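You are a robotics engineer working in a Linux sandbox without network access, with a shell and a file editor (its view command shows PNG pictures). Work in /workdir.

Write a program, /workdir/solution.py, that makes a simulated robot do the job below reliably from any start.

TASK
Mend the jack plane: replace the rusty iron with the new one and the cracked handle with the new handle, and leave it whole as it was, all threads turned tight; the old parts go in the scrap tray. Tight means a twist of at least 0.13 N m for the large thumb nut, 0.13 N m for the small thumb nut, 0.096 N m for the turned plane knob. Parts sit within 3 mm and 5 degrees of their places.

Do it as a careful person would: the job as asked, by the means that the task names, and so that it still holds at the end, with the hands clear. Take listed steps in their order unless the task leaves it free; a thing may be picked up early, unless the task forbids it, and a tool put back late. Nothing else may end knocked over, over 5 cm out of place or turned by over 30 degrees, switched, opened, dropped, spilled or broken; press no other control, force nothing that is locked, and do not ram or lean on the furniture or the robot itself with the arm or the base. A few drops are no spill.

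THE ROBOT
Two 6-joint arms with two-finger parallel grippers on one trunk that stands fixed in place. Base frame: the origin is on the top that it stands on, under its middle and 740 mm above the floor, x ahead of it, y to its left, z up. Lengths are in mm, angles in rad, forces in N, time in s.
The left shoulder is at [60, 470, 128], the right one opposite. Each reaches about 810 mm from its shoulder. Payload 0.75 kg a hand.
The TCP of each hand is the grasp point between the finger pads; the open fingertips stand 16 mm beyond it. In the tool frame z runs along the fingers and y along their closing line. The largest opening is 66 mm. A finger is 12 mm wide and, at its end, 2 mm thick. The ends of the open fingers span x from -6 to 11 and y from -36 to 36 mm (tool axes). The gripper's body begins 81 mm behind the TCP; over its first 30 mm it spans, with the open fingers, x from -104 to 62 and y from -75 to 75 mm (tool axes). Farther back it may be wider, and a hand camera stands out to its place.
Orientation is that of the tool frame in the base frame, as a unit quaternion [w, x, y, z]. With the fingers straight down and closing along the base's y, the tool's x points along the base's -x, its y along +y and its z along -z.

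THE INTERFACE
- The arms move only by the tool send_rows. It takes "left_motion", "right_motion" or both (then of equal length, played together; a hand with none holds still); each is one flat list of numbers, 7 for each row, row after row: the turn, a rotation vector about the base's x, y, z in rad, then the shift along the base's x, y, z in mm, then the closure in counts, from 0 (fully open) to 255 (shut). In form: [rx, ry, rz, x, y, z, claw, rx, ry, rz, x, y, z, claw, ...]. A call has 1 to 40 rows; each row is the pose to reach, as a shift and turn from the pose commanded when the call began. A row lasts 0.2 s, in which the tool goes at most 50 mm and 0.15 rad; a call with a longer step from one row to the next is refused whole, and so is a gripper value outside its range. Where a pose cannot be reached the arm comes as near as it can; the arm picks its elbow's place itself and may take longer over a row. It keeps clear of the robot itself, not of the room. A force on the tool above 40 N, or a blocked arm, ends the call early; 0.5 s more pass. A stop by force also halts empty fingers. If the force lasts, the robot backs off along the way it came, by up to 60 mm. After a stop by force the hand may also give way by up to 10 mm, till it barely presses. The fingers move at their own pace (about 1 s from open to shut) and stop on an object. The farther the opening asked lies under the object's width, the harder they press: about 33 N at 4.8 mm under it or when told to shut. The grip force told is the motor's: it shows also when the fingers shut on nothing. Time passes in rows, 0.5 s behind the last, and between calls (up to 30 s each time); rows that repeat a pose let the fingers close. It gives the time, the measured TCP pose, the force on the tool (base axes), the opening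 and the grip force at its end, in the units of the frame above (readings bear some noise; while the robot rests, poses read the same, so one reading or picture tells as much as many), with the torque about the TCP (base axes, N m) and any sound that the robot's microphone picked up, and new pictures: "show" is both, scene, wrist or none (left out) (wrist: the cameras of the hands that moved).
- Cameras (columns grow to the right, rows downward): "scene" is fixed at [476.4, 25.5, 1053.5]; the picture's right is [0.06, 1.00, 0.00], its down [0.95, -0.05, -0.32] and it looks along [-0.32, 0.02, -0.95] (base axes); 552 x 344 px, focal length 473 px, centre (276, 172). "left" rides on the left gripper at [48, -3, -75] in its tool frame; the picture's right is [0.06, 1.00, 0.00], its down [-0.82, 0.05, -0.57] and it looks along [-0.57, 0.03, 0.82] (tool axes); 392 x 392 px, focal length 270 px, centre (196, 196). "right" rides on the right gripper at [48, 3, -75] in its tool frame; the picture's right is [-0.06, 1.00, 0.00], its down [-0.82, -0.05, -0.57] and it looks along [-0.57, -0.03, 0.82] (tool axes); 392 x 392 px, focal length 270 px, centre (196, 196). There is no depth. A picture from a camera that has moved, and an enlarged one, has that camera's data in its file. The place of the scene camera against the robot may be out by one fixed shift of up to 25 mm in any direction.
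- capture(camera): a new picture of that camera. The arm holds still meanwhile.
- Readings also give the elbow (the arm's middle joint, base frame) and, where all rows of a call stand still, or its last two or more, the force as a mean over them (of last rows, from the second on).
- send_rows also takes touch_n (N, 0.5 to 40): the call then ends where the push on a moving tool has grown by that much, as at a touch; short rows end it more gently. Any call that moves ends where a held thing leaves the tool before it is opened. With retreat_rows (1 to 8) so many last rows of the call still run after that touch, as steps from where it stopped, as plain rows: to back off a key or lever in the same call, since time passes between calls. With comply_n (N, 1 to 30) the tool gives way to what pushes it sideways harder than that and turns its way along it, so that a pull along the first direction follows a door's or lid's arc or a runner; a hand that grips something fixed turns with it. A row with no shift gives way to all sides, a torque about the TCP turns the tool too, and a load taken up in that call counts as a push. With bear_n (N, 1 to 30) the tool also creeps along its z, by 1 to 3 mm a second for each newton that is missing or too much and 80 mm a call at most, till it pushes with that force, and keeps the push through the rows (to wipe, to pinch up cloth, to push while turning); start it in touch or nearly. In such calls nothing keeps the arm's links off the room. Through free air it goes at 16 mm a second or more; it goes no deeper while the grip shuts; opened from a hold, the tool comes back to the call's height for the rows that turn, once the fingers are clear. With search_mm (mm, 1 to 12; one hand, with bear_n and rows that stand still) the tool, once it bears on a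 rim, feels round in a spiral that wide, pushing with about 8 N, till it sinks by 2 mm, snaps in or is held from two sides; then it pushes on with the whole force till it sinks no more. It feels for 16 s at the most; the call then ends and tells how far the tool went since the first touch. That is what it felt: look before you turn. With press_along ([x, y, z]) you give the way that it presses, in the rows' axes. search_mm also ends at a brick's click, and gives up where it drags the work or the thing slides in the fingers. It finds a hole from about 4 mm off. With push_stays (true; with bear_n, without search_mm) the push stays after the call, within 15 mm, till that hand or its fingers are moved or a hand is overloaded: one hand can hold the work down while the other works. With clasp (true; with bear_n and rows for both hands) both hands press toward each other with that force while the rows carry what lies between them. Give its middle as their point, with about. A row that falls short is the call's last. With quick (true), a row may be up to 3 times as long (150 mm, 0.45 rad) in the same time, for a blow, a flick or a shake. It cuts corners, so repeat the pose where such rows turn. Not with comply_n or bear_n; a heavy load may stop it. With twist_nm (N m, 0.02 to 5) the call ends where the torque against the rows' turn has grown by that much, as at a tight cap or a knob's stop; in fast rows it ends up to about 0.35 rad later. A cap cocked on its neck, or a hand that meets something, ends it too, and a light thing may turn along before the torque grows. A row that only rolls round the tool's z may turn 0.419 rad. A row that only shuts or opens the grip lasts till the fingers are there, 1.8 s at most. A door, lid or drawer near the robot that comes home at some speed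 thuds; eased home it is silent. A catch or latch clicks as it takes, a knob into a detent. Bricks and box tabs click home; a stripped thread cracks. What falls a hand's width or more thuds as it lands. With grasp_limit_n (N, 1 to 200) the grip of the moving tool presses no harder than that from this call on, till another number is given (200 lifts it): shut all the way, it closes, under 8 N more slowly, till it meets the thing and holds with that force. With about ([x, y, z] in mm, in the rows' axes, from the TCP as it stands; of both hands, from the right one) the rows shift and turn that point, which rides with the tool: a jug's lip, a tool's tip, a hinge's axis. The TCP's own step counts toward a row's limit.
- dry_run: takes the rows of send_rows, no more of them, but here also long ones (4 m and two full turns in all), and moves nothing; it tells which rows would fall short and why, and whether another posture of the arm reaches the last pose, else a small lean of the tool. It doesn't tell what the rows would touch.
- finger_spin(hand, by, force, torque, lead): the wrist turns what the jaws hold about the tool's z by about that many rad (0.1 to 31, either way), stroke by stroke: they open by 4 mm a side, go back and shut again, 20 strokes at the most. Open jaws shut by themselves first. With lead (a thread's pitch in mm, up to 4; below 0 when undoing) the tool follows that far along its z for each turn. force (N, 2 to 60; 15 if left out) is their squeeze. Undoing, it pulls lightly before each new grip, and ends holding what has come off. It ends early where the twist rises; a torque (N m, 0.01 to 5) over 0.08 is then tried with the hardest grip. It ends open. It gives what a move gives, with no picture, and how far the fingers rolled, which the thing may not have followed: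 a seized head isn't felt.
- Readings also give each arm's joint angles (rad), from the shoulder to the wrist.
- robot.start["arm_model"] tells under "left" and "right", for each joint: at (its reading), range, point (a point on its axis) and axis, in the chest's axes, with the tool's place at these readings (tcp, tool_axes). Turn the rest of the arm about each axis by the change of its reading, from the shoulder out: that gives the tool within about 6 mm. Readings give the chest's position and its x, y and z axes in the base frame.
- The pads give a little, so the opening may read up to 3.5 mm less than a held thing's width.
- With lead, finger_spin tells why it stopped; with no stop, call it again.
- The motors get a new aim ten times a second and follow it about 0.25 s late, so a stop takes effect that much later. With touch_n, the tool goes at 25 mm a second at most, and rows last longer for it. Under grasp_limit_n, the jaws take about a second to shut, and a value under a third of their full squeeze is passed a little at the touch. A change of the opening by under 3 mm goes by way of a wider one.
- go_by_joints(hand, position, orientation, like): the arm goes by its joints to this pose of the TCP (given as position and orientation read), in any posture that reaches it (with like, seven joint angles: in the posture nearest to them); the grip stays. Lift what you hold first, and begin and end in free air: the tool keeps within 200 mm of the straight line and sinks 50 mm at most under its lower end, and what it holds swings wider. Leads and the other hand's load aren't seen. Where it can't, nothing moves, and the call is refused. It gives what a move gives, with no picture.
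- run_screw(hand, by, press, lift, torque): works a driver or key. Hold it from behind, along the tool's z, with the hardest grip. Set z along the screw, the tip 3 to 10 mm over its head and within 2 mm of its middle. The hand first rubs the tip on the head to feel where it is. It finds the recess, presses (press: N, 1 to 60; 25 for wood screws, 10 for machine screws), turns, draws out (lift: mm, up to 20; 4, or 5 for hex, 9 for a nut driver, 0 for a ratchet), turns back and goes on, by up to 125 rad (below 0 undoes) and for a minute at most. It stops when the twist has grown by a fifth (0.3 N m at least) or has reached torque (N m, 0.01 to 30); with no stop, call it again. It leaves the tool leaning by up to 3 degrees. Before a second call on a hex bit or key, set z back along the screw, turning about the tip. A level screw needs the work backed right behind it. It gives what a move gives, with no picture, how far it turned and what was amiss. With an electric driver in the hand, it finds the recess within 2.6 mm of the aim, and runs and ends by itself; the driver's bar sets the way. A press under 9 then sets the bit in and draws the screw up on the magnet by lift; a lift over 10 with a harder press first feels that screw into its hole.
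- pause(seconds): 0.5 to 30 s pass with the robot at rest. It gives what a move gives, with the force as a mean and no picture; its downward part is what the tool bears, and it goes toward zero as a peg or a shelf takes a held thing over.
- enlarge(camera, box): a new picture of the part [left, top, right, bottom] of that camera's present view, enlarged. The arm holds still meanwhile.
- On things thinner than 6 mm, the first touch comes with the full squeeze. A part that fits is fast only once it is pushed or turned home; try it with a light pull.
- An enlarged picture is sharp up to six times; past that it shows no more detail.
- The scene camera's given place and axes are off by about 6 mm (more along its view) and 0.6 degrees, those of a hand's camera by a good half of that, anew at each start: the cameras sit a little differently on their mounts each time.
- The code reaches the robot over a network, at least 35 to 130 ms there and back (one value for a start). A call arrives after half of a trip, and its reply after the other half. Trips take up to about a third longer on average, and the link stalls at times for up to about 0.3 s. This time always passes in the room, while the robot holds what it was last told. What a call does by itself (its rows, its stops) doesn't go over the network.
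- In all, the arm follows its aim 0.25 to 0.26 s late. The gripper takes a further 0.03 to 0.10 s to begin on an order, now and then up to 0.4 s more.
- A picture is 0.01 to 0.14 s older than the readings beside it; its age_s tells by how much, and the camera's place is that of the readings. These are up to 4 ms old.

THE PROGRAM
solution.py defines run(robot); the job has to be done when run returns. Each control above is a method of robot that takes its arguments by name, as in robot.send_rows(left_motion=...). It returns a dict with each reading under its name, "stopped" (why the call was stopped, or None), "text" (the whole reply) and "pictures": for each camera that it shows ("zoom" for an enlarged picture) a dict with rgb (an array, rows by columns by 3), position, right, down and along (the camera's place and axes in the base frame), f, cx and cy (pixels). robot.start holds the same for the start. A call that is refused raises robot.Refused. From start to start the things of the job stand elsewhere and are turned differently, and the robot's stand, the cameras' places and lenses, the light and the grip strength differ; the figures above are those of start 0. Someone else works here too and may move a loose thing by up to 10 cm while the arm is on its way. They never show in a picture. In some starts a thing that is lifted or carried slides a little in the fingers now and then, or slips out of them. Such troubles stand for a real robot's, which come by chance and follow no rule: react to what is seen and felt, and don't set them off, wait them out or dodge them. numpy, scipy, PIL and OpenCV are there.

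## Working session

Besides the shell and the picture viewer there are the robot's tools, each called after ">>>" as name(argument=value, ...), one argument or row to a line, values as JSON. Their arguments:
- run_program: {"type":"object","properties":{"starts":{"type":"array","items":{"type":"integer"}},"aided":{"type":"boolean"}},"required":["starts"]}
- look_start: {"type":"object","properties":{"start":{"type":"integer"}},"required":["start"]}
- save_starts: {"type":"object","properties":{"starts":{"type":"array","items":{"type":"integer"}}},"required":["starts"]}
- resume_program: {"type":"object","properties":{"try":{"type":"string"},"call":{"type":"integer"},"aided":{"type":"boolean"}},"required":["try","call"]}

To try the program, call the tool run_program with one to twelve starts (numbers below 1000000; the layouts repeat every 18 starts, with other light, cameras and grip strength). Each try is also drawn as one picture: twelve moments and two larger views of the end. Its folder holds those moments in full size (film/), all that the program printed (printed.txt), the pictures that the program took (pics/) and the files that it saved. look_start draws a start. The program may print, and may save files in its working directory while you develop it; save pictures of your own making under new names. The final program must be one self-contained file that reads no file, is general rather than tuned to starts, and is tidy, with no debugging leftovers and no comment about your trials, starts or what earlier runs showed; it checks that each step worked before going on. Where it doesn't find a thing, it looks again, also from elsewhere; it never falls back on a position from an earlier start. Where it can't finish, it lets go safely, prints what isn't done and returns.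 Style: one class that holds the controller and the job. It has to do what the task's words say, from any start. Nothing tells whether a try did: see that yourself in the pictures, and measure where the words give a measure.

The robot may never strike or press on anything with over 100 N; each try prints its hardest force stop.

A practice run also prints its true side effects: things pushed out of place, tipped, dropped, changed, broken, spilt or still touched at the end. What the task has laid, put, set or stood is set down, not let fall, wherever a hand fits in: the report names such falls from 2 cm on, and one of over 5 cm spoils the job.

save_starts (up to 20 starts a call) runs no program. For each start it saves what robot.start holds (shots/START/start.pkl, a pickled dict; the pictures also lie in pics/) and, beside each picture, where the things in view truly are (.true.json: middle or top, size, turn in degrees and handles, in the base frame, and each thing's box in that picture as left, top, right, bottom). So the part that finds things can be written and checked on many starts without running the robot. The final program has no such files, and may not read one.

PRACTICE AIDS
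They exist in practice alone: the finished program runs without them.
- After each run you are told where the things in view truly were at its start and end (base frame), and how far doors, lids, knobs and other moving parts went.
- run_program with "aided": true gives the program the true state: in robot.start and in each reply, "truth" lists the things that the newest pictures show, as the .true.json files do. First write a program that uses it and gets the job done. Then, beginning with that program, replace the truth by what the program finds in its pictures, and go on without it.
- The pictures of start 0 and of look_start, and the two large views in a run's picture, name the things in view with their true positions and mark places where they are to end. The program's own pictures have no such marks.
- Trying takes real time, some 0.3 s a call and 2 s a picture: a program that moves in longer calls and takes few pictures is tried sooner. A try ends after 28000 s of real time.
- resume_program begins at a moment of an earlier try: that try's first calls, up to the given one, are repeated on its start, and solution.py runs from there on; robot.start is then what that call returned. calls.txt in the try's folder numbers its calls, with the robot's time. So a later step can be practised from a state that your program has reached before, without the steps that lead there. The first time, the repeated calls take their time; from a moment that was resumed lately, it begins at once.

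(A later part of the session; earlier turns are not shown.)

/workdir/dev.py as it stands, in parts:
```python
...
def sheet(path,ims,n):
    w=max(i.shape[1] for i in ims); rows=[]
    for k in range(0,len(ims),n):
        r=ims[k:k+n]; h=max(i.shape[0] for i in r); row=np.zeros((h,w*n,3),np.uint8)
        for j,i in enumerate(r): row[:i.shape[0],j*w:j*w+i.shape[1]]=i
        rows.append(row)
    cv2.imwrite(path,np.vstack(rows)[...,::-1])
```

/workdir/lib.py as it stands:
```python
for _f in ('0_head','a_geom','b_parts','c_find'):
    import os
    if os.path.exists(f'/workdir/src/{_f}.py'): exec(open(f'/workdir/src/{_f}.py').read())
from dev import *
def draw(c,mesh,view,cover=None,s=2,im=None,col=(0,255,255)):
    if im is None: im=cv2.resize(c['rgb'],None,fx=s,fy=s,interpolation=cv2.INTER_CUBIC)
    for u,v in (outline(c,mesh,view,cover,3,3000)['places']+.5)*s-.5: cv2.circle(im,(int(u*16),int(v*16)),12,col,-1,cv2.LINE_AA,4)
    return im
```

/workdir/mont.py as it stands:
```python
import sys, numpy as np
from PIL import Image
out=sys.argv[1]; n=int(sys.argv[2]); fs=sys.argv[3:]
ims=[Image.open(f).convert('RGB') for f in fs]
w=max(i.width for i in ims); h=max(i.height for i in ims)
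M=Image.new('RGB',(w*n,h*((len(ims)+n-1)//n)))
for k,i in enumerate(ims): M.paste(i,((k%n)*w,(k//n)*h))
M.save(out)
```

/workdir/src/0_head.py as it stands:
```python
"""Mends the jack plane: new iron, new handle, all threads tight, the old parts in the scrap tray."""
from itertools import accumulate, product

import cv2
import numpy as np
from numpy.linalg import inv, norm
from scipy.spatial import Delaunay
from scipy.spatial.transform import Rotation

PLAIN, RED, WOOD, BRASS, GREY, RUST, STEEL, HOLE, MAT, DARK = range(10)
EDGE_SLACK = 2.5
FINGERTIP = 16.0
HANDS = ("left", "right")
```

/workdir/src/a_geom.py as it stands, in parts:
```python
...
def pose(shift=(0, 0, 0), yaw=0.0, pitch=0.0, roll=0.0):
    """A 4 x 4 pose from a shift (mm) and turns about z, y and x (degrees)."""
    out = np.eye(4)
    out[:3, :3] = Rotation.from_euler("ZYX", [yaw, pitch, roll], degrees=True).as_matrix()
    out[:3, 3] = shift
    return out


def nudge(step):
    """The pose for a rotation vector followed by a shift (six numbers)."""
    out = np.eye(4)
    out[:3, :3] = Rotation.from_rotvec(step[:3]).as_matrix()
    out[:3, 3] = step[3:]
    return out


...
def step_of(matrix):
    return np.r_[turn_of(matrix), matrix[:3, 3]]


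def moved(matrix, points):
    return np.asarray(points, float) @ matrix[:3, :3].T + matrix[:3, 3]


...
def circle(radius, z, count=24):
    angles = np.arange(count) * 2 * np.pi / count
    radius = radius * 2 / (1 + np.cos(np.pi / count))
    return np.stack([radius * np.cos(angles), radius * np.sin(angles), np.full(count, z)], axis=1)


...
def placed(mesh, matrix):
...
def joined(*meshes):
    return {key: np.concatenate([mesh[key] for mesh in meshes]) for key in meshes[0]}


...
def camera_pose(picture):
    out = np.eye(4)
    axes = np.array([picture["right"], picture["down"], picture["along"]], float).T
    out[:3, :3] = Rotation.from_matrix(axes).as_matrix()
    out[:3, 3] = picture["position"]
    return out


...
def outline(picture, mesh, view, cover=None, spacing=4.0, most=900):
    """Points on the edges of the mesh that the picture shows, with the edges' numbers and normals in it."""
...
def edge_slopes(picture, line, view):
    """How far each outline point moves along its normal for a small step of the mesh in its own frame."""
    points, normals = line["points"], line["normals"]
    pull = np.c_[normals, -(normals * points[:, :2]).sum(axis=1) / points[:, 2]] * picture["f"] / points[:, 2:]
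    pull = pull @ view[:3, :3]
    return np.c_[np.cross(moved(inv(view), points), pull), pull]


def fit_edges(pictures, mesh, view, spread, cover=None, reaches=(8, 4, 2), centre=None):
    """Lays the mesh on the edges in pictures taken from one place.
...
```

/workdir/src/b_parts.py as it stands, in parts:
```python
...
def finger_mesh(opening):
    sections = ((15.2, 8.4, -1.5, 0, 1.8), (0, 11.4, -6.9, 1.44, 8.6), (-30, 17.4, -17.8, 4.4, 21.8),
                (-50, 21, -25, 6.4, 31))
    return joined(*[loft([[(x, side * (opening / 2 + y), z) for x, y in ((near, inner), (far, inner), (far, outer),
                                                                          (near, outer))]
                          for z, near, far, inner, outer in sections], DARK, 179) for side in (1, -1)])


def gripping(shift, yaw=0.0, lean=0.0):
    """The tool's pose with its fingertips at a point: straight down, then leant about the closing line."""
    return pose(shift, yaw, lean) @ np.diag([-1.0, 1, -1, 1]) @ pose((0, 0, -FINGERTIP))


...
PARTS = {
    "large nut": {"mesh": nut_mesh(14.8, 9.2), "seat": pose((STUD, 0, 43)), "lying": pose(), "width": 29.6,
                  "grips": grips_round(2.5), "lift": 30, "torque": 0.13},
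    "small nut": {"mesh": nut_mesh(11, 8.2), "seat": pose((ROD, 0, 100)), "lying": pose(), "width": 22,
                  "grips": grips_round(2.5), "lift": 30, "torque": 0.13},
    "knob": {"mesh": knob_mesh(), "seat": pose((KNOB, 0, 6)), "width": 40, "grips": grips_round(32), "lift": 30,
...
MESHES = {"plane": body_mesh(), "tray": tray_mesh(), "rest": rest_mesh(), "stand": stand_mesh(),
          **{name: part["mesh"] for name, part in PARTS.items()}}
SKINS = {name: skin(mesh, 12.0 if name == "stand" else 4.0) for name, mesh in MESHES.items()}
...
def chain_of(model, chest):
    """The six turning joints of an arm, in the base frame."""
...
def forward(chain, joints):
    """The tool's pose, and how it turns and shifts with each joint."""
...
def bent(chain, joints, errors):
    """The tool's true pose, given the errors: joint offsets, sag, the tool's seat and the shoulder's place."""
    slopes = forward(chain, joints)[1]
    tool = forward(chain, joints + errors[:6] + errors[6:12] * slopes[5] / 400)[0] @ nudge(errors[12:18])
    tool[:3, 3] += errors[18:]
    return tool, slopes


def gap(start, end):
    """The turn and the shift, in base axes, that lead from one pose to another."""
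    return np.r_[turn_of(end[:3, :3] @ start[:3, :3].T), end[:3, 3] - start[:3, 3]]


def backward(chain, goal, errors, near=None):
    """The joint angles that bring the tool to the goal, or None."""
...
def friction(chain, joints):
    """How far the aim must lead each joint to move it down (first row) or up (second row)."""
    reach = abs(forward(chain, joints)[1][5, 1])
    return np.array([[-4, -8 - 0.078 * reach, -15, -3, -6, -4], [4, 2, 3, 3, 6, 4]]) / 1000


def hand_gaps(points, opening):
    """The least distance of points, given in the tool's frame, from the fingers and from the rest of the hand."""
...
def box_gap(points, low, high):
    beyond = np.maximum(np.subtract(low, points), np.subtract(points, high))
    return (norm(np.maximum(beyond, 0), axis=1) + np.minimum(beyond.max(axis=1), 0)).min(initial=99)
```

```bash
cd /workdir && cat > src/d_job.py <<'E'


# --------------------------------------------------------------------------- the job
ARM_SPREAD = np.r_[[0.014] * 3, [0.05] * 3, [0.01] * 6, [0.005] * 3, [1.5] * 6]
ARM_DRIFT = np.r_[[0.002] * 3, [0.004] * 3, np.zeros(15)]
STILL = np.array([0.6, 0.6, 0.8, 1.2, 1.2, 4]) / 1000
OPEN = 66.0


class PlaneMender:
    """Moves the arms, keeps track of the things and of the arms' errors, and does the job."""

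    def __init__(self, robot):
        self.robot, self.now = robot, robot.start
        self.chains = {hand: chain_of(robot.start["arm_model"][hand], robot.start["chest position"])
                       for hand in HANDS}
        self.aims = {hand: self.joints(hand) for hand in HANDS}
        self.leads = {hand: np.zeros((2, 6)) for hand in HANDS}
        self.claws = dict.fromkeys(HANDS, 0.0)
        self.mounts = {hand: inv(forward(self.chains[hand], self.joints(hand))[0])
                       @ camera_pose(robot.start["pictures"][hand]) for hand in HANDS}
        self.errors = {hand: np.zeros(21) for hand in HANDS}
        self.looked = dict(self.aims)
        self.slots = {name: 42 + 6 * k + np.arange(6) for k, name in enumerate(MESHES)}
        self.slots.update(left=np.arange(21), right=21 + np.arange(21))
        self.spread = np.diag(np.r_[ARM_SPREAD, ARM_SPREAD, np.zeros(6 * len(MESHES))] ** 2)
        self.places = {"stand": pose()}
        self.fitted = {"knob", "rusty iron", "cap", "large nut", "cracked handle", "small nut"}
        self.held = {}

    # ----------------------------------------------------------------------- readings
    def joints(self, hand):
        """The joint angles, refined by the finer reading of the tool's place."""
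        joints = np.array(self.now[hand + "_joint angles"])[self.chains[hand]["used"]]
        tool, slopes = forward(self.chains[hand], joints)
        miss = self.now[hand + "_position"] - tool[:3, 3]
        return joints + slopes[3:].T @ np.linalg.solve(slopes[3:] @ slopes[3:].T + 2e4 * np.eye(3), miss)

    def tool(self, hand, joints=None):
        return bent(self.chains[hand], self.joints(hand) if joints is None else joints, self.errors[hand])[0]

    def opening(self, hand):
        return self.now[hand + "_gripper_width"]

    def solve(self, hand, goal, near=None):
        return backward(self.chains[hand], goal, self.errors[hand], near)

    def place_of(self, name):
        for hand, (held, grip) in self.held.items():
            if held == name:
                return self.tool(hand) @ grip
        return self.places["plane"] @ PARTS[name]["seat"] if name in self.fitted else self.places[name]

    # ----------------------------------------------------------------------- moving
    def send(self, hand, aims, **options):
        """Sends aims for the joints as rows of the tool; tells whether they ran to their end."""
        for first in range(0, len(aims), 40):
            origin = forward(self.chains[hand], self.aims[hand])[0]
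            rows = [np.r_[gap(origin, forward(self.chains[hand], aim)[0]), self.claws[hand]]
                    for aim in aims[first:first + 40]]
            self.now = self.robot.send_rows(**{hand + "_motion": np.ravel(rows).tolist()}, **options)
            self.aims[hand] = aims[first:first + 40][-1]
            if self.now["stopped"]:
                self.aims[hand] = self.joints(hand) + friction(self.chains[hand], self.joints(hand)).mean(axis=0)
                return False
        return True

    def play(self, hand, path, pace=40.0, **options):
        """Takes the joints through the path, each led by as much as its friction needs."""
        chain, last, aims = self.chains[hand], self.joints(hand), [self.aims[hand]]
        for joints in path:
            down, up = joints + friction(chain, joints) + self.leads[hand]
            moving = abs(joints - last) > STILL
            aim = np.where(moving, np.where(joints > last, up, down), aims[-1])
            last = np.where(moving, joints, last)
            sweep = forward(chain, (aim + aims[-1]) / 2)[1] @ (aim - aims[-1])
            count = int(np.ceil(max(norm(sweep[3:]) / pace, norm(sweep[:3]) * 340 / pace, 0.5)))
            aims.extend(np.linspace(aims[-1], aim, count + 1)[1:])
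        return self.send(hand, aims[1:], **options)

    def line(self, hand, start, goal, spacing):
        """The joint angles along the straight way from the start angles to the goal, or None."""
        origin = self.tool(hand, start)
        way, path = gap(origin, goal), [start]
        for share in np.linspace(0, 1, 2 + int(max(norm(way[3:]), 340 * norm(way[:3])) / spacing))[1:]:
            between = nudge(np.r_[share * way[:3], 0, 0, 0]) @ origin
            between[:3, 3] = origin[:3, 3] + share * way[3:]
            path.append(self.solve(hand, between, path[-1]))
            if path[-1] is None or abs(path[-1] - path[-2]).max() > 1:
                return None
        return path[1:]

    def glide(self, hand, goal, pace=15.0, **options):
        path = self.line(hand, self.joints(hand), goal, 0.8 * pace)
        if path is None:
            raise RuntimeError(f"the {hand} arm cannot reach its goal")
        return self.play(hand, path, pace, **options)

    def settle(self, hand, goal, tolerance=0.6, tries=6):
        """Trims the tool's pose in free air, learning each joint's friction; gives the miss that is left."""
        for _ in range(tries):
            miss, before = gap(self.tool(hand), goal), self.joints(hand)
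            if norm(miss[3:]) < tolerance and norm(miss[:3]) < tolerance / 80:
                break
            target = self.solve(hand, goal, before)
            if target is None or not self.play(hand, [target], 25):
                raise RuntimeError(f"the {hand} arm cannot come to rest at its goal")
            self.learn_friction(hand, before, target)
        return norm(gap(self.tool(hand), goal)[3:])

    def learn_friction(self, hand, before, target):
        joints = self.joints(hand)
        extra = np.clip(self.aims[hand] - joints - friction(self.chains[hand], joints), -0.03, 0.03)
        self.leads[hand] = np.where([before - target > STILL, target - before > STILL], extra, self.leads[hand])

    def anchor(self, hand):
        """Makes the robot's own aim agree with the one kept here; for free air only."""
        tool = forward(self.chains[hand], self.aims[hand])[0]
        x, y, z, w = Rotation.from_matrix(tool[:3, :3]).as_quat().tolist()
        self.now = self.robot.go_by_joints(hand=hand, position=tool[:3, 3].tolist(), orientation=[w, x, y, z],
                                           like=self.now[hand + "_joint angles"])

    def set_opening(self, hand, width, **options):
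        self.claws[hand] = float(np.clip(255 * (1 - width / OPEN), 0, 255))
        self.send(hand, [self.aims[hand]], **options)

    # ----------------------------------------------------------------------- keeping clear
    def obstacles(self, without=()):
        names = [name for name in (*self.places, *self.fitted) if name not in without]
        return np.concatenate([moved(self.place_of(name), SKINS[name]["points"]) for name in names])

    def clearance(self, tool, opening, points, load=None):
        """The room that the hand and its load have among the points and over the bench."""
        points = moved(inv(tool), points[norm(points - tool[:3, 3] + 70 * tool[:3, 2], axis=1) < 240])
        fingers, body = hand_gaps(points, opening)
        corners = np.array(list(product((-104, 76), (-75, 75), (-81,))) + [(0, 0, FINGERTIP)])
        room = min(fingers, body - 4, moved(tool, corners)[:, 2].min())
        if load is not None:
            shape = SKINS[load[0]]["points"]
            room = min(room, box_gap(moved(inv(load[1]), points), shape.min(axis=0), shape.max(axis=0)),
                       moved(tool @ load[1], shape)[:, 2].min())
        return room

    def travel(self, hand, goal):
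        """Brings the tool to the goal by the lowest way that keeps clear of everything."""
        start, end = self.joints(hand), self.solve(hand, goal)
        if end is None:
            raise RuntimeError(f"the {hand} arm cannot reach its goal")
        points, load = self.obstacles(), self.held.get(hand)

        def room(joints):
            return self.clearance(self.tool(hand, joints), self.opening(hand), points, load)

        def raised(joints, height):
            tool = self.tool(hand, joints)
            for rise in np.linspace(max(height - tool[2, 3], 0), 0, 5):
                way = self.line(hand, joints, pose((0, 0, rise)) @ tool, 30) if rise > 5 else []
                if way is not None:
                    return [joints] + way

        wanted, ways = min(25, room(start) - 2, room(end) - 2), []
        for height, out in product((0, 150, 190, 230, 270), (0, 50, 100, -50)):
            up, down = raised(start, height), raised(end, height)[::-1]
            middle = (up[-1] + down[0]) / 2
            via = pose((out, 0, 0)) @ self.tool(hand, middle)
            via[2, 3] = max(via[2, 3], height)
            middle = self.solve(hand, via, middle)
            if middle is not None and abs(2 * middle - up[-1] - down[0]).max() < 2:
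                count = 2 + int(abs(up[-1] - down[0]).max() / 0.16)
                across = [*np.linspace(up[-1], middle, count)[1:], *np.linspace(middle, down[0], count)[1:]]
                ways.append((min(map(room, up + across + down)), up[1:], across, down[1:]))
                if ways[-1][0] >= wanted:
                    break
        least, up, across, down = max(ways, key=lambda way: way[0], default=(-99, [], [], []))
        if least < min(wanted, 6):
            raise RuntimeError(f"the {hand} arm has no clear way")
        self.leads[hand] *= 0.5
        if not self.play(hand, up + up[-1:] + across + down[:0] + down, 30 if load else 40):
            raise RuntimeError(f"the {hand} arm was stopped on its way: {self.now['stopped']}")

    # ----------------------------------------------------------------------- seeing
    def photo(self, hand):
        self.send(hand, [self.aims[hand]], show="wrist")
        return self.now["pictures"][hand]

    def calibrate(self, hand):
        """Finds the hand camera's true seat from the outlines of the fingers."""
        centre = inv(self.mounts[hand])
        view, spread = centre, camera_spread(centre, 0.4, (2, 2, 4))
        for width in (OPEN, 40, 18):
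            self.set_opening(hand, width)
            picture = self.photo(hand)
            picture["rgb"] = picture["rgb"][:round(picture["cy"] + 0.24 * picture["f"])]
            mesh = finger_mesh(self.opening(hand))
            tips = np.minimum(mesh["a"][:, 2], mesh["b"][:, 2]) > -31
            mesh.update({key: mesh[key][tips] for key in ("a", "b", "one", "two", "sharp", "tone")})
            view, _, spread = fit_edges([picture], mesh, view, spread, reaches=(16, 10, 6, 3, 2))
        self.mounts[hand] = inv(view)
        self.set_opening(hand, OPEN)

    def assume(self, name, place, degrees, mm):
        """Starts afresh with a loose thing at a place, unsure by so much about its own axes."""
        slots = self.slots[name]
        self.places[name] = place
        self.spread[slots, :] = self.spread[:, slots] = 0
        self.spread[slots, slots] = np.r_[np.radians(degrees) * np.ones(3), mm * np.ones(3)] ** 2

    def whole(self, name):
        if name != "plane":
            return MESHES[name]
        return joined(MESHES[name], *[placed(MESHES[part], PARTS[part]["seat"]) for part in self.fitted])

    def cover(self, hand, with_load=True):
        """What rides on the hand and hides things from its camera, in the camera's frame."""
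        meshes = [finger_mesh(self.opening(hand))]
        if with_load and hand in self.held:
            meshes.append(placed(MESHES[self.held[hand][0]], self.held[hand][1]))
        return placed(joined(*meshes), inv(self.mounts[hand]))

    def confirm(self, hand, name, picture, starts=1):
        """Fits a thing near its known place in a hand's picture and corrects it and the arm; tells if it is there."""
        joints, slots = self.joints(hand), np.r_[self.slots[hand], self.slots[name]]
        drift = ARM_DRIFT ** 2 * min(1, 0.02 + abs(joints - self.looked[hand]).max())
        self.spread[self.slots[hand], self.slots[hand]] += drift
        self.looked[hand] = joints

        def view_with(step):
            tool = bent(self.chains[hand], joints, self.errors[hand] + step[:21])[0]
            return inv(tool @ self.mounts[hand]) @ self.places[name] @ nudge(step[21:])

        centre = view_with(np.zeros(27))
        slopes = np.transpose([step_of(inv(centre) @ view_with(step)) for step in np.eye(27) * 1e-4]) / 1e-4
        spread = slopes @ self.spread[np.ix_(slots, slots)] @ slopes.T + camera_spread(centre, 0.06, 0.2)
        view, share, left = best_fit(picture, self.whole(name), centre, spread, self.cover(hand), starts)
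        if share < 0.55:
            return False
        gain = self.spread[:, slots] @ slopes.T @ inv(spread)
        step = gain @ step_of(inv(centre) @ view)
        self.spread -= gain @ (spread - left) @ gain.T
        for side in HANDS:
            self.errors[side] = self.errors[side] + step[self.slots[side]]
        for thing in self.places:
            self.places[thing] = self.places[thing] @ nudge(step[self.slots[thing]])
        return True

    def park(self, hand):
        self.travel(hand, gripping((300, 470 if hand == "left" else -470, 270)))

    def begin(self):
        for hand in HANDS:
            side = 1 if hand == "left" else -1
            self.glide(hand, pose((0, 0, max(0, 300 - self.tool(hand)[2, 3]))) @ self.tool(hand), 40)
            self.glide(hand, gripping((300, 470 * side, 284)), 40)
            self.anchor(hand)
            self.calibrate(hand)


def run(robot):
    PlaneMender(robot).mend()
E
cat >> src/a_geom.py <<'E'


def camera_spread(view, degrees, mm):
    """The covariance of a mesh's step, for a camera that is unsure by so much about its own axes."""
    slopes = np.transpose([step_of(inv(view) @ nudge(step) @ view) for step in np.eye(6) * 1e-4]) / 1e-4
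    return slopes @ np.diag(np.r_[np.radians(degrees) * np.ones(3), mm * np.ones(3)] ** 2) @ slopes.T


def best_fit(picture, mesh, centre, spread, cover=None, starts=1):
    """The best of so many fits that begin round the centre, each searching as widely as the spread asks."""
    line = outline(picture, mesh, centre, cover)
    if len(line["points"]) < 20:
        return centre, 0.0, spread
    slopes = edge_slopes(picture, line, centre)
    doubt = np.sqrt(np.percentile(((slopes @ spread) * slopes).sum(axis=1), 80))
    reaches = [reach for reach in (16, 8) if reach < 4 * doubt] + [4, 2]
    steps = np.random.default_rng(0).multivariate_normal(np.zeros(6), spread, starts)
    steps[0] = 0
    return max((fit_edges([picture], mesh, centre @ nudge(step), spread, cover, reaches, centre) for step in steps),
               key=lambda fit: fit[1])
E
cat > build.sh <<'E'
#!/bin/bash
# build.sh [dev files...]: concatenates the sources; extra files are appended for development
cd /workdir; cat src/0_head.py src/a_geom.py src/b_parts.py $(ls src/c_find.py 2>/dev/null) src/d_job.py "$@" > solution.py; python3 -m py_compile solution.py && wc -l solution.py
E
chmod +x build.sh
cat > src/x_dbg.py <<'E'


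# ---- development only
import pickle, time, traceback
np.set_printoptions(suppress=True, linewidth=200, precision=2)
DBG = {"n": 0, "log": [], "m": None, "tag": ""}
def ddraw(c, mesh, view, cover, tag, s=2):
    im = cv2.resize(np.ascontiguousarray(c['rgb']), None, fx=s, fy=s, interpolation=cv2.INTER_CUBIC)
    for u, v in (outline(c, mesh, view, cover, 3, 3000)['places'] + .5) * s - .5:
        cv2.circle(im, (int(u * 16), int(v * 16)), 12, (0, 255, 255), -1, cv2.LINE_AA, 4)
    cv2.putText(im, tag, (5, 18), 0, .6, (255, 255, 0), 2)
    cv2.imwrite(f"o{DBG['n']:03d}.jpg", im[..., ::-1]); DBG['n'] += 1
_best_fit = best_fit
def best_fit(picture, mesh, centre, spread, cover=None, starts=1):
    r = _best_fit(picture, mesh, centre, spread, cover, starts); d = step_of(inv(centre) @ r[0])
    print(f"   fit o{DBG['n']:03d} {DBG['tag']} share {r[1]:.2f} step", np.degrees(d[:3]), d[3:], 'sd', np.degrees(np.sqrt(np.diag(r[2])[:3])), np.sqrt(np.diag(r[2])[3:]))
    ddraw(picture, mesh, r[0], cover, f"{DBG['n']} {DBG['tag']} {r[1]:.2f}")
    return r
class Spy:
    def __init__(s, robot): s.r = robot; s.start = robot.start; s.Refused = robot.Refused; s.n = 0
    def __getattr__(s, k):
        f = getattr(s.r, k)
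        def g(**kw):
            r = f(**kw); s.n += 1
            DBG['log'].append((s.n, k, kw, {a: b for a, b in r.items() if a not in ('pictures', 'truth')}))
            if r.get('stopped') or k in ('finger_spin',): print(f'  [{s.n}]', k, {a: b for a, b in kw.items() if 'motion' not in a}, 'STOP', r.get('stopped'), '|', ' / '.join(l for l in r['text'].split('\n') if not l.startswith(('left_', 'right_', 'chest'))))
            return r
        return g
def wrap(name, show=lambda *a, **k: ''):
    f = getattr(PlaneMender, name)
    def g(self, *a, **k):
        DBG['tag'] = name + ' ' + ' '.join(x for x in a if isinstance(x, str))
        tag = DBG['tag']; n0 = self.robot.n
        r = f(self, *a, **k)
        t = show(self, r, *a, **k)
        if t is not None: print(f"[{n0}-{self.robot.n} t{self.now['time']:.0f}]", tag, t)
        return r
    setattr(PlaneMender, name, g)
def _miss(self, r, hand, goal, *a, **k):
    g = gap(self.tool(hand), goal)
    return f"at {goal[:3, 3].round(0)} miss {np.degrees(g[:3])} {g[3:]} F {self.now[hand + '_contact_force']} w {self.opening(hand)}"
for _n in ('settle', 'glide', 'travel'): wrap(_n, _miss)
wrap('confirm', lambda *a, **k: None)
def finish(m):
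    pickle.dump(DBG['log'], open('log.pkl', 'wb'))
E
cat > src/x_exp1.py <<'E'
def run(robot):
    m = PlaneMender(Spy(robot))
    try: exp(m, robot)
    except Exception: print(traceback.format_exc())
    finish(m)
def exp(m, robot):
    tr = {t['name']: t for t in robot.start['truth']}
    t = tr['jack plane']; P0 = pose((*t['centre'][:2], 0), t['yaw'])
    m.assume('plane', P0, (0.1, 0.1, 1), (2, 2, 0.2))
    m0 = dict(m.mounts)
    m.begin()
    for h in HANDS:
        d = step_of(inv(m0[h]) @ m.mounts[h]); print('mount', h, np.degrees(d[:3]), d[3:])
    h = 'left'
    for k, (x, y, z, yaw) in enumerate(((130, 0, 200, 180), (40, -70, 170, 110), (0, 30, 140, 220))):
        m.travel(h, P0 @ gripping((x, y, z), yaw))
        m.confirm(h, 'plane', m.photo(h), 20 if k == 0 else 1)
    print(m.errors[h] * 1000, m.places['plane'])
    def at(z, yaw=180): return m.place_of('large nut') @ gripping((0, 0, z), yaw)
    m.set_opening(h, 45)
    m.travel(h, at(50)); m.settle(h, at(50)); m.confirm(h, 'plane', m.photo(h))
    m.glide(h, at(22)); m.settle(h, at(22)); m.confirm(h, 'plane', m.photo(h))
    m.glide(h, at(2.5), 8); m.settle(h, at(2.5), 0.4); m.confirm(h, 'plane', m.photo(h))
    m.settle(h, at(2.5), 0.4)
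    print('leads', m.leads[h] * 1000)
    for k in range(6):
        m.now = m.robot.finger_spin(hand=h, by=6.28, force=15, lead=-1.0)
        print(m.now['text']); print('rel', step_of(inv(at(2.5)) @ m.tool(h)), m.joints(h))
        m.robot.capture(camera=h)
        if m.opening(h) < 31: break
E
./build.sh src/x_dbg.py src/x_exp1.py
```

```text
812 solution.py
```

>>> run_program(
  starts=[10],
  aided=true,
)

```text
start 10: the program ran to its end; ended at 11 s after 10 calls; force stops 0; side effects: none; picture: runs/010_start10/film.png
truly, at the start (base frame, mm): jack plane middle [169.0, 76.0, 54.0], turned 87.0 degrees; new iron middle [267.0, 362.0, 14.0], turned 101.0 degrees; lever cap middle [168.0, 53.0, 26.0], turned 87.0 degrees; new handle middle [48.0, 234.0, 47.0], turned 34.0 degrees; turned plane knob middle [164.0, -44.0, 32.0], turned 87.0 degrees; large thumb nut middle [168.0, 60.0, 50.0], turned 87.0 degrees; small thumb nut middle [174.0, 174.0, 107.0], turned 87.0 degrees; rusty iron middle [168.0, 59.0, 16.0], turned 87.0 degrees; cracked handle middle [174.0, 174.0, 53.0], turned 87.0 degrees; scrap top [160.0, -230.0, 4.0], turned 90.0 degrees; iron rest middle [237.0, 356.0, 6.0], turned 101.0 degrees; scrap tray middle [160.0, -230.0, 14.0], turned 90.0 degrees
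truly, at the end (base frame, mm): jack plane middle [169.0, 76.0, 54.0], turned 87.0 degrees; new iron middle [267.0, 362.0, 14.0], turned 101.0 degrees; lever cap middle [168.0, 53.0, 26.0], turned 87.0 degrees; new handle middle [48.0, 234.0, 47.0], turned 34.0 degrees; turned plane knob middle [164.0, -44.0, 32.0], turned 87.0 degrees; large thumb nut middle [168.0, 60.0, 50.0], turned 87.0 degrees; small thumb nut middle [174.0, 174.0, 107.0], turned 87.0 degrees; rusty iron middle [168.0, 59.0, 16.0], turned 87.0 degrees; cracked handle middle [174.0, 174.0, 53.0], turned 87.0 degrees; scrap top [160.0, -230.0, 4.0], turned 90.0 degrees; iron rest middle [237.0, 356.0, 6.0], turned 101.0 degrees; scrap tray middle [160.0, -230.0, 14.0], turned 90.0 degrees
[0-1 t1] glide left at [357. 264. 300.] miss [ 0.56  0.82 -0.01] [ 0.69 -0.65 -4.19] F [-3.0, 2.3, -3.7] w 66.1
[1-2 t3] glide left at [300. 470. 300.] miss [0.68 1.07 0.04] [ 2.02  0.67 -6.87] F [2.2, -0.2, 2.6] w 66.1
Traceback (most recent call last):
  File "solution.py", line 785, in run
    try: exp(m, robot)
         ~~~^^^^^^^^^^
  File "solution.py", line 793, in exp
    m.begin()
    ~~~~~~~^^
  File "solution.py", line 730, in begin
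    self.glide(hand, pose((0, 0, max(0, 300 - self.tool(hand)[2, 3]))) @ self.tool(hand), 40)
    ~~~~~~~~~~^^^^^^^^^^^^^^^^^^^^^^^^^^^^^^^^^^^^^^^^^^^^^^^^^^^^^^^^^^^^^^^^^^^^^^^^^^^^^^^
  File "solution.py", line 771, in g
    r = f(self, *a, **k)
  File "solution.py", line 574, in glide
    raise RuntimeError(f"the {hand} arm cannot reach its goal")
RuntimeError: the right arm cannot reach its goal
```

```bash
cd /workdir && python3 - <<'E'
s=open('src/d_job.py').read()
s=s.replace('''            side = 1 if hand == "left" else -1
            self.glide(hand, pose((0, 0, max(0, 300 - self.tool(hand)[2, 3]))) @ self.tool(hand), 40)
            self.glide(hand, gripping((300, 470 * side, 284)), 40)
''','''            self.play(hand, np.linspace(self.joints(hand), self.solve(hand, PARKED[hand]), 8)[1:])
''').replace('''self.travel(hand, gripping((300, 470 if hand == "left" else -470, 270)))''','self.travel(hand, PARKED[hand])').replace('OPEN = 66.0\n','OPEN = 66.0\nPARKED = {"left": gripping((300, 470, 280)), "right": gripping((300, -470, 280))}\n')
open('src/d_job.py','w').write(s)
E
./build.sh src/x_dbg.py src/x_exp1.py
```

```text
811 solution.py
```

>>> run_program(
  starts=[10],
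  aided=true,
)

```text
start 10: the program ran to its end; ended at 54 s after 36 calls; force stops 1, the hardest at 41 N; side effects: none; picture: runs/011_start10/film.png
truly, at the start (base frame, mm): jack plane middle [169.0, 76.0, 54.0], turned 87.0 degrees; new iron middle [267.0, 362.0, 14.0], turned 101.0 degrees; lever cap middle [168.0, 53.0, 26.0], turned 87.0 degrees; new handle middle [48.0, 234.0, 47.0], turned 34.0 degrees; turned plane knob middle [164.0, -44.0, 32.0], turned 87.0 degrees; large thumb nut middle [168.0, 60.0, 50.0], turned 87.0 degrees; small thumb nut middle [174.0, 174.0, 107.0], turned 87.0 degrees; rusty iron middle [168.0, 59.0, 16.0], turned 87.0 degrees; cracked handle middle [174.0, 174.0, 53.0], turned 87.0 degrees; scrap top [160.0, -230.0, 4.0], turned 90.0 degrees; iron rest middle [237.0, 356.0, 6.0], turned 101.0 degrees; scrap tray middle [160.0, -230.0, 14.0], turned 90.0 degrees
truly, at the end (base frame, mm): jack plane middle [169.0, 76.0, 54.0], turned 87.0 degrees; new iron middle [267.0, 362.0, 14.0], turned 101.0 degrees; lever cap middle [168.0, 53.0, 26.0], turned 87.0 degrees; new handle middle [48.0, 234.0, 47.0], turned 34.0 degrees; turned plane knob middle [164.0, -44.0, 32.0], turned 87.0 degrees; large thumb nut middle [168.0, 60.0, 50.0], turned 87.0 degrees; small thumb nut middle [174.0, 174.0, 107.0], turned 87.0 degrees; rusty iron middle [168.0, 59.0, 16.0], turned 87.0 degrees; cracked handle middle [174.0, 174.0, 53.0], turned 87.0 degrees; scrap top [160.0, -230.0, 4.0], turned 90.0 degrees; scrap tray middle [160.0, -230.0, 14.0], turned 90.0 degrees; iron rest middle [237.0, 356.0, 6.0], turned 101.0 degrees; plane leaflet middle [-227.0, 171.0, 133.0], turned 93.0 degrees
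fit o001 confirm left plane share 0.78 step [-0.53 -0.44 -0.23] [ 6.63 -4.2  -2.71] sd [0.23 0.18 0.12] [0.16 0.26 0.45]
[22-23 t39] travel left at [139.  78. 156.] miss [-0.32 -0.05  0.29] [-0.58 -0.38  3.72] F [0.8, 0.0, 1.7] w 65.7
   fit o002 confirm left plane share 0.82 step [-0.04  1.03  0.2 ] [-6.84 -1.82 -0.11] sd [0.19 0.16 0.08] [0.14 0.14 0.36]
[   20.95    -0.74    -8.95   -86.07    34.69    58.04    -0.       4.61     4.15     0.07     0.04     0.      -9.7      1.59    -0.51  1221.23  2244.25  -696.69    15.29 -1239.14   699.5 ] [[  0.04  -1.     0.   168.92]
 [  1.     0.04   0.    78.18]
 [ -0.     0.     1.    -0.01]
 [  0.     0.     0.     1.  ]]
[25-26 t44] travel left at [168.  62. 109.] miss [-0.14 -0.   -0.02] [-0.12  1.48  1.43] F [-1.2, 4.2, -0.8] w 45.1
[26-27 t45] settle left at [168.  62. 109.] miss [ 0.3  -0.07  0.02] [-0.5  -0.09  0.  ] F [0.7, -4.4, 0.3] w 45.1
   fit o003 confirm left plane share 0.90 step [ 0.03  0.06 -0.14] [-1.27  0.77 -0.6 ] sd [0.16 0.13 0.07] [0.16 0.1  0.31]
[28-29 t47] glide left at [168.  62.  81.] miss [ 0.24 -0.01  0.26] [-0.46  0.9   1.9 ] F [0.6, 0.0, -0.1] w 45.1
[29-30 t48] settle left at [168.  62.  81.] miss [-0.06  0.18  0.15] [0.11 0.19 0.27] F [0.3, 0.2, -1.9] w 45.1
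   fit o004 confirm left plane share 0.90 step [-0.08 -0.01 -0.03] [-0.48 -0.19  0.44] sd [0.13 0.1  0.06] [0.12 0.08 0.21]
[31-32 t51] glide left at [168.  62.  61.] miss [ 0.37  0.02 -0.22] [ 0.38  1.55 -6.98] F [-2.4, 4.2, 20.0] w 44.5
  [36] send_rows {} STOP stopped in row 1 (left hand): the force on the tool passed its limit at 41 N (the readings are from after the stop); the commanded pose is now the measured one | time: 54.4 / left joints allow a turn about the tool's z of: [2.618, -3.316] / stops so far: 1, the hardest at 41 N / stopped in row 1 (left hand): the force on the tool passed its limit at 41 N (the readings are from after the stop); the commanded pose is now the measured one
Traceback (most recent call last):
  File "solution.py", line 784, in run
    try: exp(m, robot)
         ~~~^^^^^^^^^^
  File "solution.py", line 804, in exp
    m.glide(h, at(2.5), 8); m.settle(h, at(2.5), 0.4); m.confirm(h, 'plane', m.photo(h))
                            ~~~~~~~~^^^^^^^^^^^^^^^^^
  File "solution.py", line 770, in g
    r = f(self, *a, **k)
  File "solution.py", line 586, in settle
    raise RuntimeError(f"the {hand} arm cannot come to rest at its goal")
RuntimeError: the left arm cannot come to rest at its goal
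```

```bash
cd /workdir/runs/011_start10 && ls . pics && head -c 1800 printed.txt && python3 ../../mont.py /tmp/m.png 3 o000.jpg o002.jpg o004.jpg
```

```text
.:
calls.txt
film
film.png
log.pkl
o000.jpg
o001.jpg
o002.jpg
o003.jpg
o004.jpg
pics
printed.txt
solution.py

pics:
000_left.json
000_left.png
000_right.json
000_right.png
000_scene.json
000_scene.png
004_left.json
004_left.png
007_left.json
007_left.png
009_left.json
009_left.png
015_right.json
015_right.png
017_right.json
017_right.png
020_right.json
020_right.png
024_left.json
024_left.png
027_left.json
027_left.png
030_left.json
030_left.png
035_left.json
035_left.png
038_left.json
038_left.png
mount left [ 0.41 -0.19 -1.42] [ 1.22 -0.77  0.31]
mount right [0.11 0.09 0.1 ] [-1.28  2.77  4.69]
[18-19 t25] travel left at [176. 206. 216.] miss [-0.14  0.21 -0.02] [-0.8  -1.03  0.74] F [1.1, -0.2, 0.9] w 65.7
   fit o000 confirm left plane share 0.94 step [ 4.82  2.67 -1.01] [-14.36  33.2    0.33] sd [0.16 0.15 0.08] [0.34 0.15 0.58]
[20-21 t32] travel left at [241. 112. 186.] miss [ 0.06 -0.07 -0.02] [-0.81  0.24  1.83] F [-1.9, 3.3, -1.0] w 65.7
   fit o001 confirm left plane share 0.78 step [-0.53 -0.44 -0.23] [ 6.63 -4.2  -2.71] sd [0.23 0.18 0.12] [0.16 0.26 0.45]
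[22-23 t39] travel left at [139.  78. 156.] miss [-0.32 -0.05  0.29] [-0.58 -0.38  3.72] F [0.8, 0.0, 1.7] w 65.7
   fit o002 confirm left plane share 0.82 step [-0.04  1.03  0.2 ] [-6.84 -1.82 -0.11] sd [0.19 0.16 0.08] [0.14 0.14 0.36]
[   20.95    -0.74    -8.95   -86.07    34.69    58.04    -0.       4.61     4.15     0.07     0.04     0.      -9.7      1.59    -0.51  1221.23  2244.25  -696.69    15.29 -1239.14   699.5 ] [[  0.04  -1.     0.   168.92]
 [  1.     0.04   0.    78.18]
 [ -0.     0.     1.    -0.01]
 [  0.     0.     0.     1.  ]]
[25-26 t44] travel left at [168.  62. 109.] miss [-0.14 -0.   -0.02] [-0.12  1.48  1.43] F [-1.2, 4.2, -0.8] w 45.1
[26-27 t45] settle left at [168.  62. 109.] miss [ 0.3  -0.07  0.02] [-0.5  -0.09  0.  ] F [0.7, -4.4, 0.3] w 45.1
   fit o003 confirm left plane share 0.90 step [ 0.03  0.06 -0.14] [-1.27  0.77 -0.6 ] sd [0.16 0.13 0.07] [0.16 0.1  0.31]
[28-29 t47] glide left at [168.  62.  81.] miss [ 0.24 -0.01  0.26] [-0.46  0.9   1.9 ] F [0.6, 0.0, -0.1] w 45.1
[29-30 t48] settle left at [168.  62.  81.] miss [-0.06  0.18  0.15] [0.11 0.19 0.27] F [0.3, 0.2, -1.9] w 45.1
   fit o004 confirm left plane share 0.90 step [-0.08 -0.01 -0.03] [-0.48 -0.19  0.
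```

View /tmp/m.png

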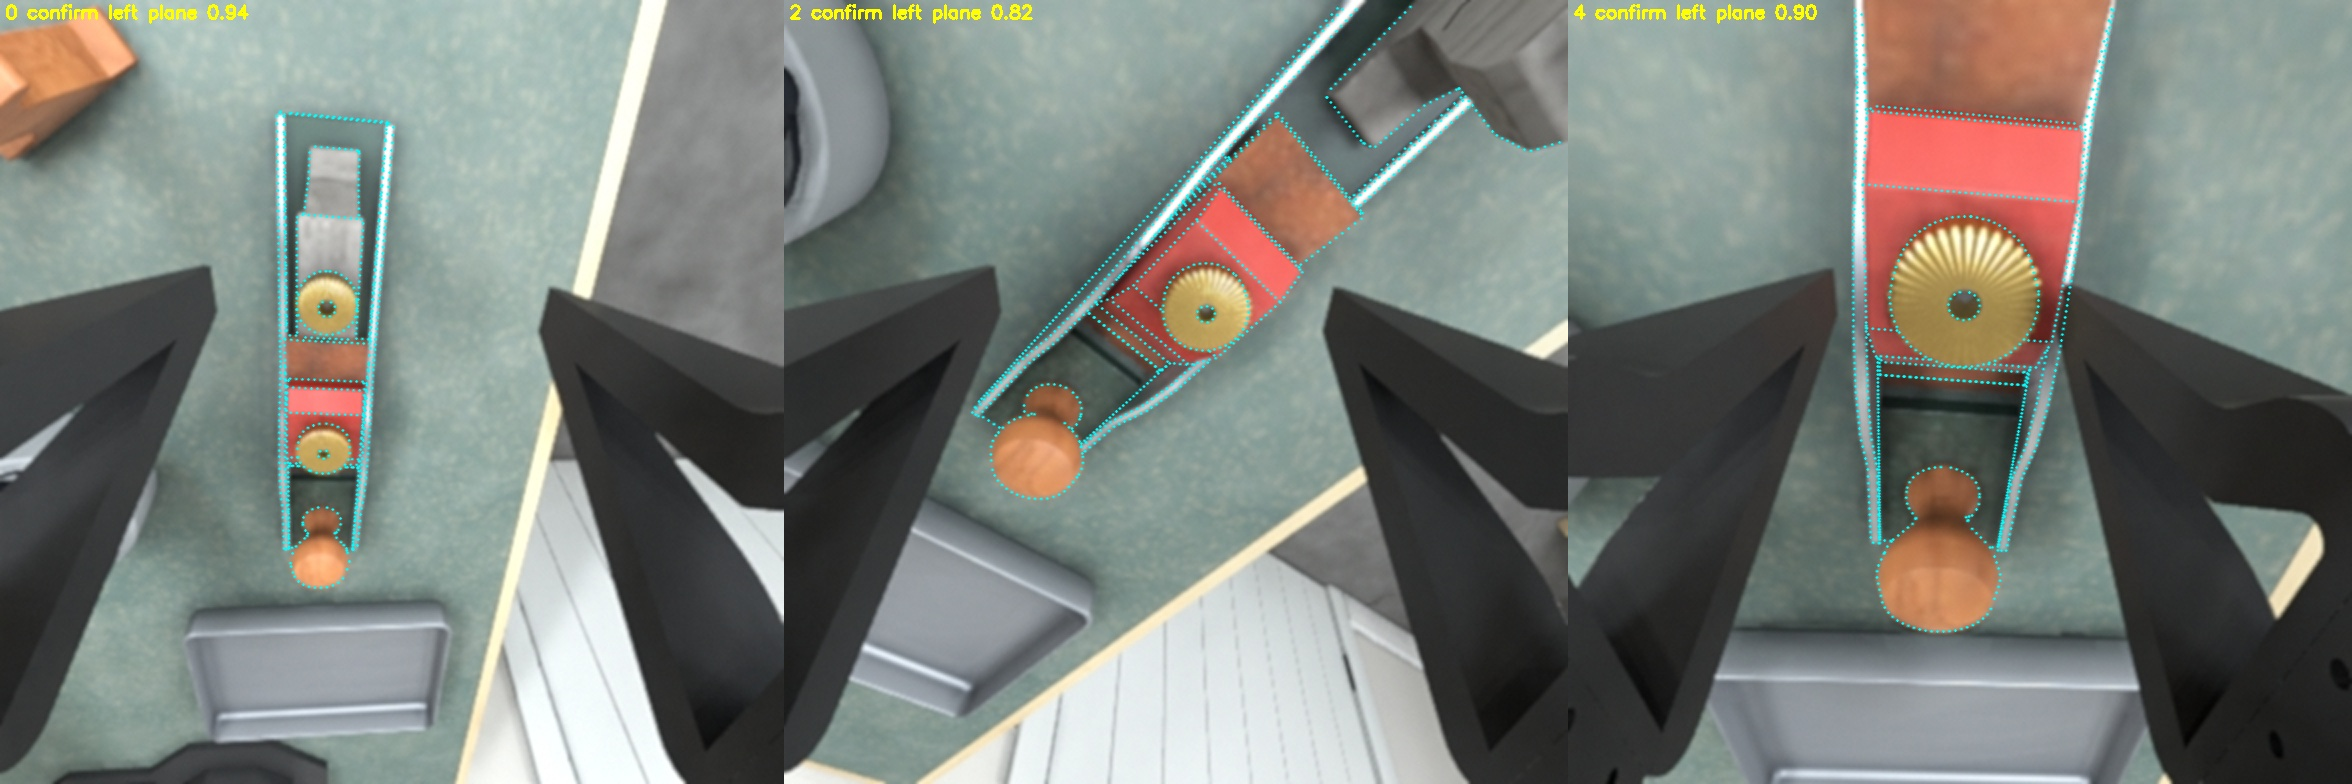

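```bash
cd /workdir/runs/011_start10 && ls film && cat > /tmp/a.py <<'E'
import sys; sys.path.insert(0,'/workdir')
from lib import *
ims=[]
c0=load('pics/000_left.png')
for n in ('004','007','009','038'):
    ims.append(load(f'pics/{n}_left.png')['rgb'])
import glob
f=sorted(glob.glob('film/*'))[-3:]
sheet('/tmp/m.png',ims,4); print(f)
E
python3 /tmp/a.py
```

```text
00_0s.png
01_6s.png
02_14s.png
03_14s.png
04_19s.png
05_25s.png
06_32s.png
07_39s.png
08_45s.png
09_45s.png
10_51s.png
11_54s.png
['film/09_45s.png', 'film/10_51s.png', 'film/11_54s.png']
```

View /tmp/m.png

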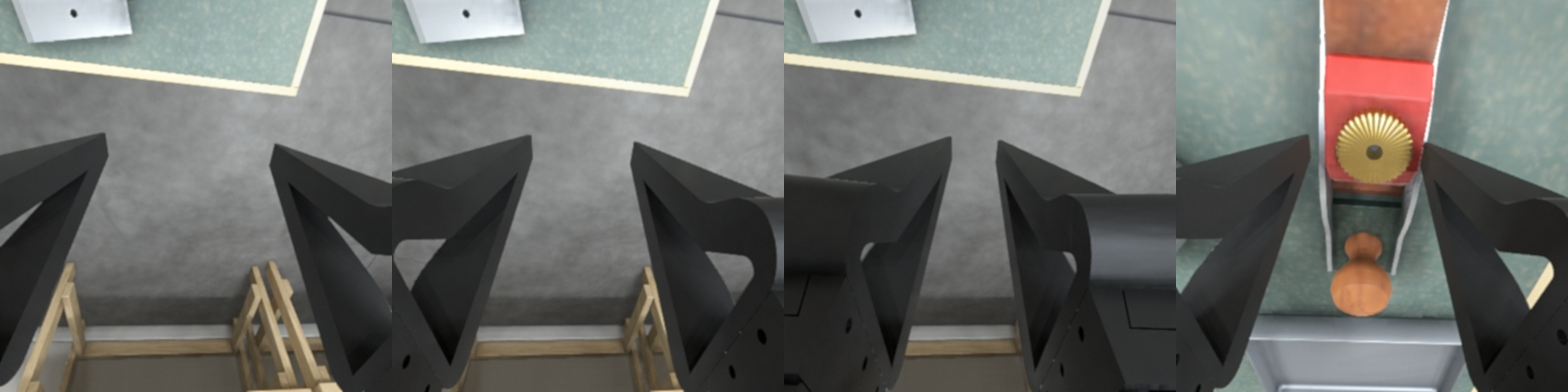

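View /workdir/runs/011_start10/film.png

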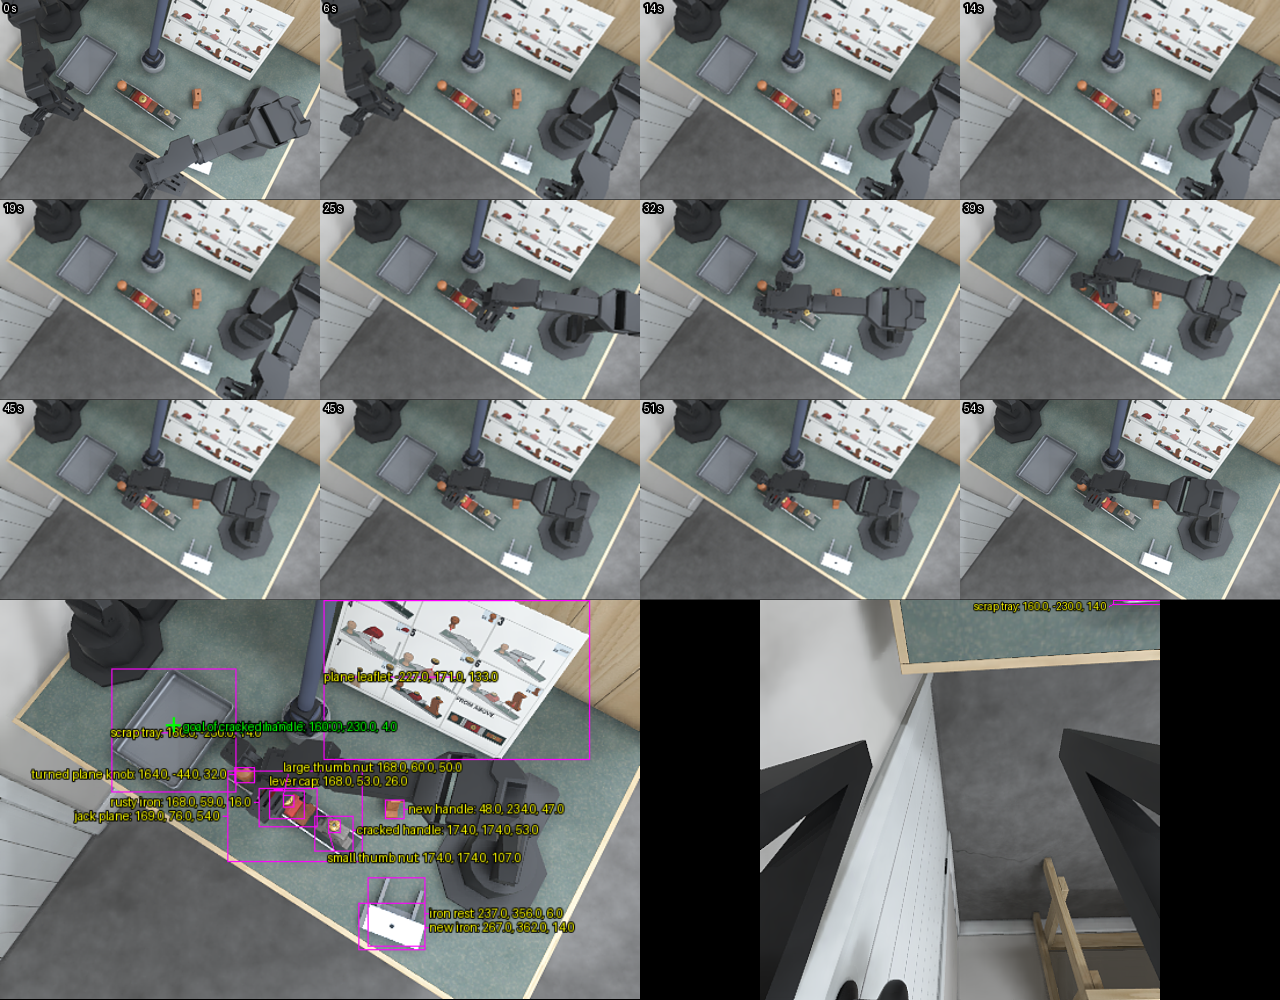

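```bash
cd /workdir/runs/011_start10 && cat > /tmp/a.py <<'E'
import sys; sys.path.insert(0,'/workdir')
from lib import *
L=pickle.load(open('log.pkl','rb'))
for n,k,kw,r in L[27:]:
    m=np.array(kw.get('left_motion',[0]*7)).reshape(-1,7)
    print(n,k,len(m),m[-1].round(2),r['left_position'],r['left_contact_force'],r['left_torque'],r['left_gripper_width'],r['left_grasp_force'],r['left_joint angles'])
print(L[-2][3]['text'])
im=cv2.imread('film/11_54s.png'); print(im.shape)
h,w=im.shape[:2]
cv2.imwrite('/tmp/m.png',cv2.resize(im[int(h*.25):int(h*.75),int(w*.25):int(w*.7)],None,fx=3,fy=3,interpolation=cv2.INTER_CUBIC))
E
python3 /tmp/a.py
```

```text
28 send_rows 1 [ 0.    0.    0.    0.    0.    0.   81.14] [160.5, 56.8, 102.9] [1.1, -4.4, -0.4] [0.08, 0.0, 0.03] 45.1 0.0 [1.288, 0.271, 0.0, 1.639, 0.099, 1.213, -0.363]
29 send_rows 4 [  0.04   0.    -0.    -2.46  -1.51 -45.77  81.14] [160.3, 55.0, 72.3] [0.6, 0.0, -0.1] [0.14, 0.01, 0.03] 45.1 0.1 [1.292, 0.312, 0.0, 1.684, 0.099, 1.126, -0.367]
30 send_rows 1 [-0.04 -0.01  0.01  0.9  -3.57 21.14 81.14] [159.6, 55.8, 73.9] [0.3, 0.2, -1.9] [-0.11, 0.0, -0.03] 45.1 0.0 [1.295, 0.311, 0.0, 1.681, 0.094, 1.134, -0.36]
31 send_rows 1 [ 0.    0.    0.    0.    0.    0.   81.14] [159.7, 55.5, 74.4] [-0.8, 0.5, -2.8] [-0.05, -0.02, 0.03] 45.1 0.1 [1.295, 0.311, 0.0, 1.681, 0.094, 1.134, -0.36]
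32 send_rows 7 [  0.04   0.01   0.01   0.68   3.63 -40.17  81.14] [159.7, 54.1, 62.1] [-2.4, 4.2, 20.0] [0.48, -0.42, 0.12] 44.5 0.0 [1.295, 0.328, 0.0, 1.698, 0.098, 1.094, -0.356]
33 send_rows 1 [-0.   -0.   -0.01  0.51  0.16 -0.04 81.14] [159.7, 54.1, 62.1] [-3.0, 6.7, 21.7] [0.43, -0.42, 0.21] 44.5 0.0 [1.295, 0.326, 0.0, 1.7, 0.096, 1.089, -0.354]
34 send_rows 1 [ 0.01  0.   -0.    0.42  1.83 -6.99 81.14] [159.9, 54.2, 62.1] [-3.4, 7.5, 28.5] [0.56, -0.6, 0.21] 44.3 0.0 [1.295, 0.323, 0.0, 1.707, 0.098, 1.08, -0.354]
35 send_rows 1 [ 0.02  0.   -0.01 -0.16  1.86 -6.9  81.14] [159.9, 54.2, 62.0] [-4.6, 9.9, 32.3] [0.39, -0.76, 0.3] 44.2 0.1 [1.295, 0.321, 0.0, 1.707, 0.098, 1.08, -0.354]
36 send_rows 1 [ 0.    0.   -0.01  0.42  0.89 -1.82 81.14] [159.7, 54.3, 62.4] [-1.8, 2.3, 2.8] [-0.04, -0.15, 0.02] 45.1 0.0 [1.295, 0.321, 0.0, 1.707, 0.099, 1.08, -0.356]
time: 53.1
left_position: [159.9, 54.2, 62.0]
left_orientation: [-0.005, 0.718, 0.694, -0.046]
left_contact_force: [-4.6, 9.9, 32.3]
left_torque: [0.39, -0.76, 0.3]
left_gripper_width: 44.2
left_grasp_force: 0.1
left_joint angles: [1.295, 0.321, 0.0, 1.707, 0.098, 1.08, -0.354]
left_elbow: [102.2, 324.4, 393.1]
right_position: [297.2, -471.1, 297.9]
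right_orientation: [0.008, 0.0, 1.0, 0.001]
right_contact_force: [0.1, 0.2, -0.1]
right_torque: [0.03, 0.0, 0.0]
right_gripper_width: 66.0
right_grasp_force: 0.1
right_joint angles: [-0.007, -0.387, 0.0, 1.724, 0.002, 1.789, -0.007]
right_elbow: [1.2, -471.0, 428.2]
left joints allow a turn about the tool's z of: [2.618, -3.316]
chest position: [0.1, 0.2, 127.8]
chest axes: [[1.0, 0.0, 0.0002], [0.0, 1.0, 0.0001], [-0.0002, -0.0001, 1.0]]
(400, 640, 3)
```

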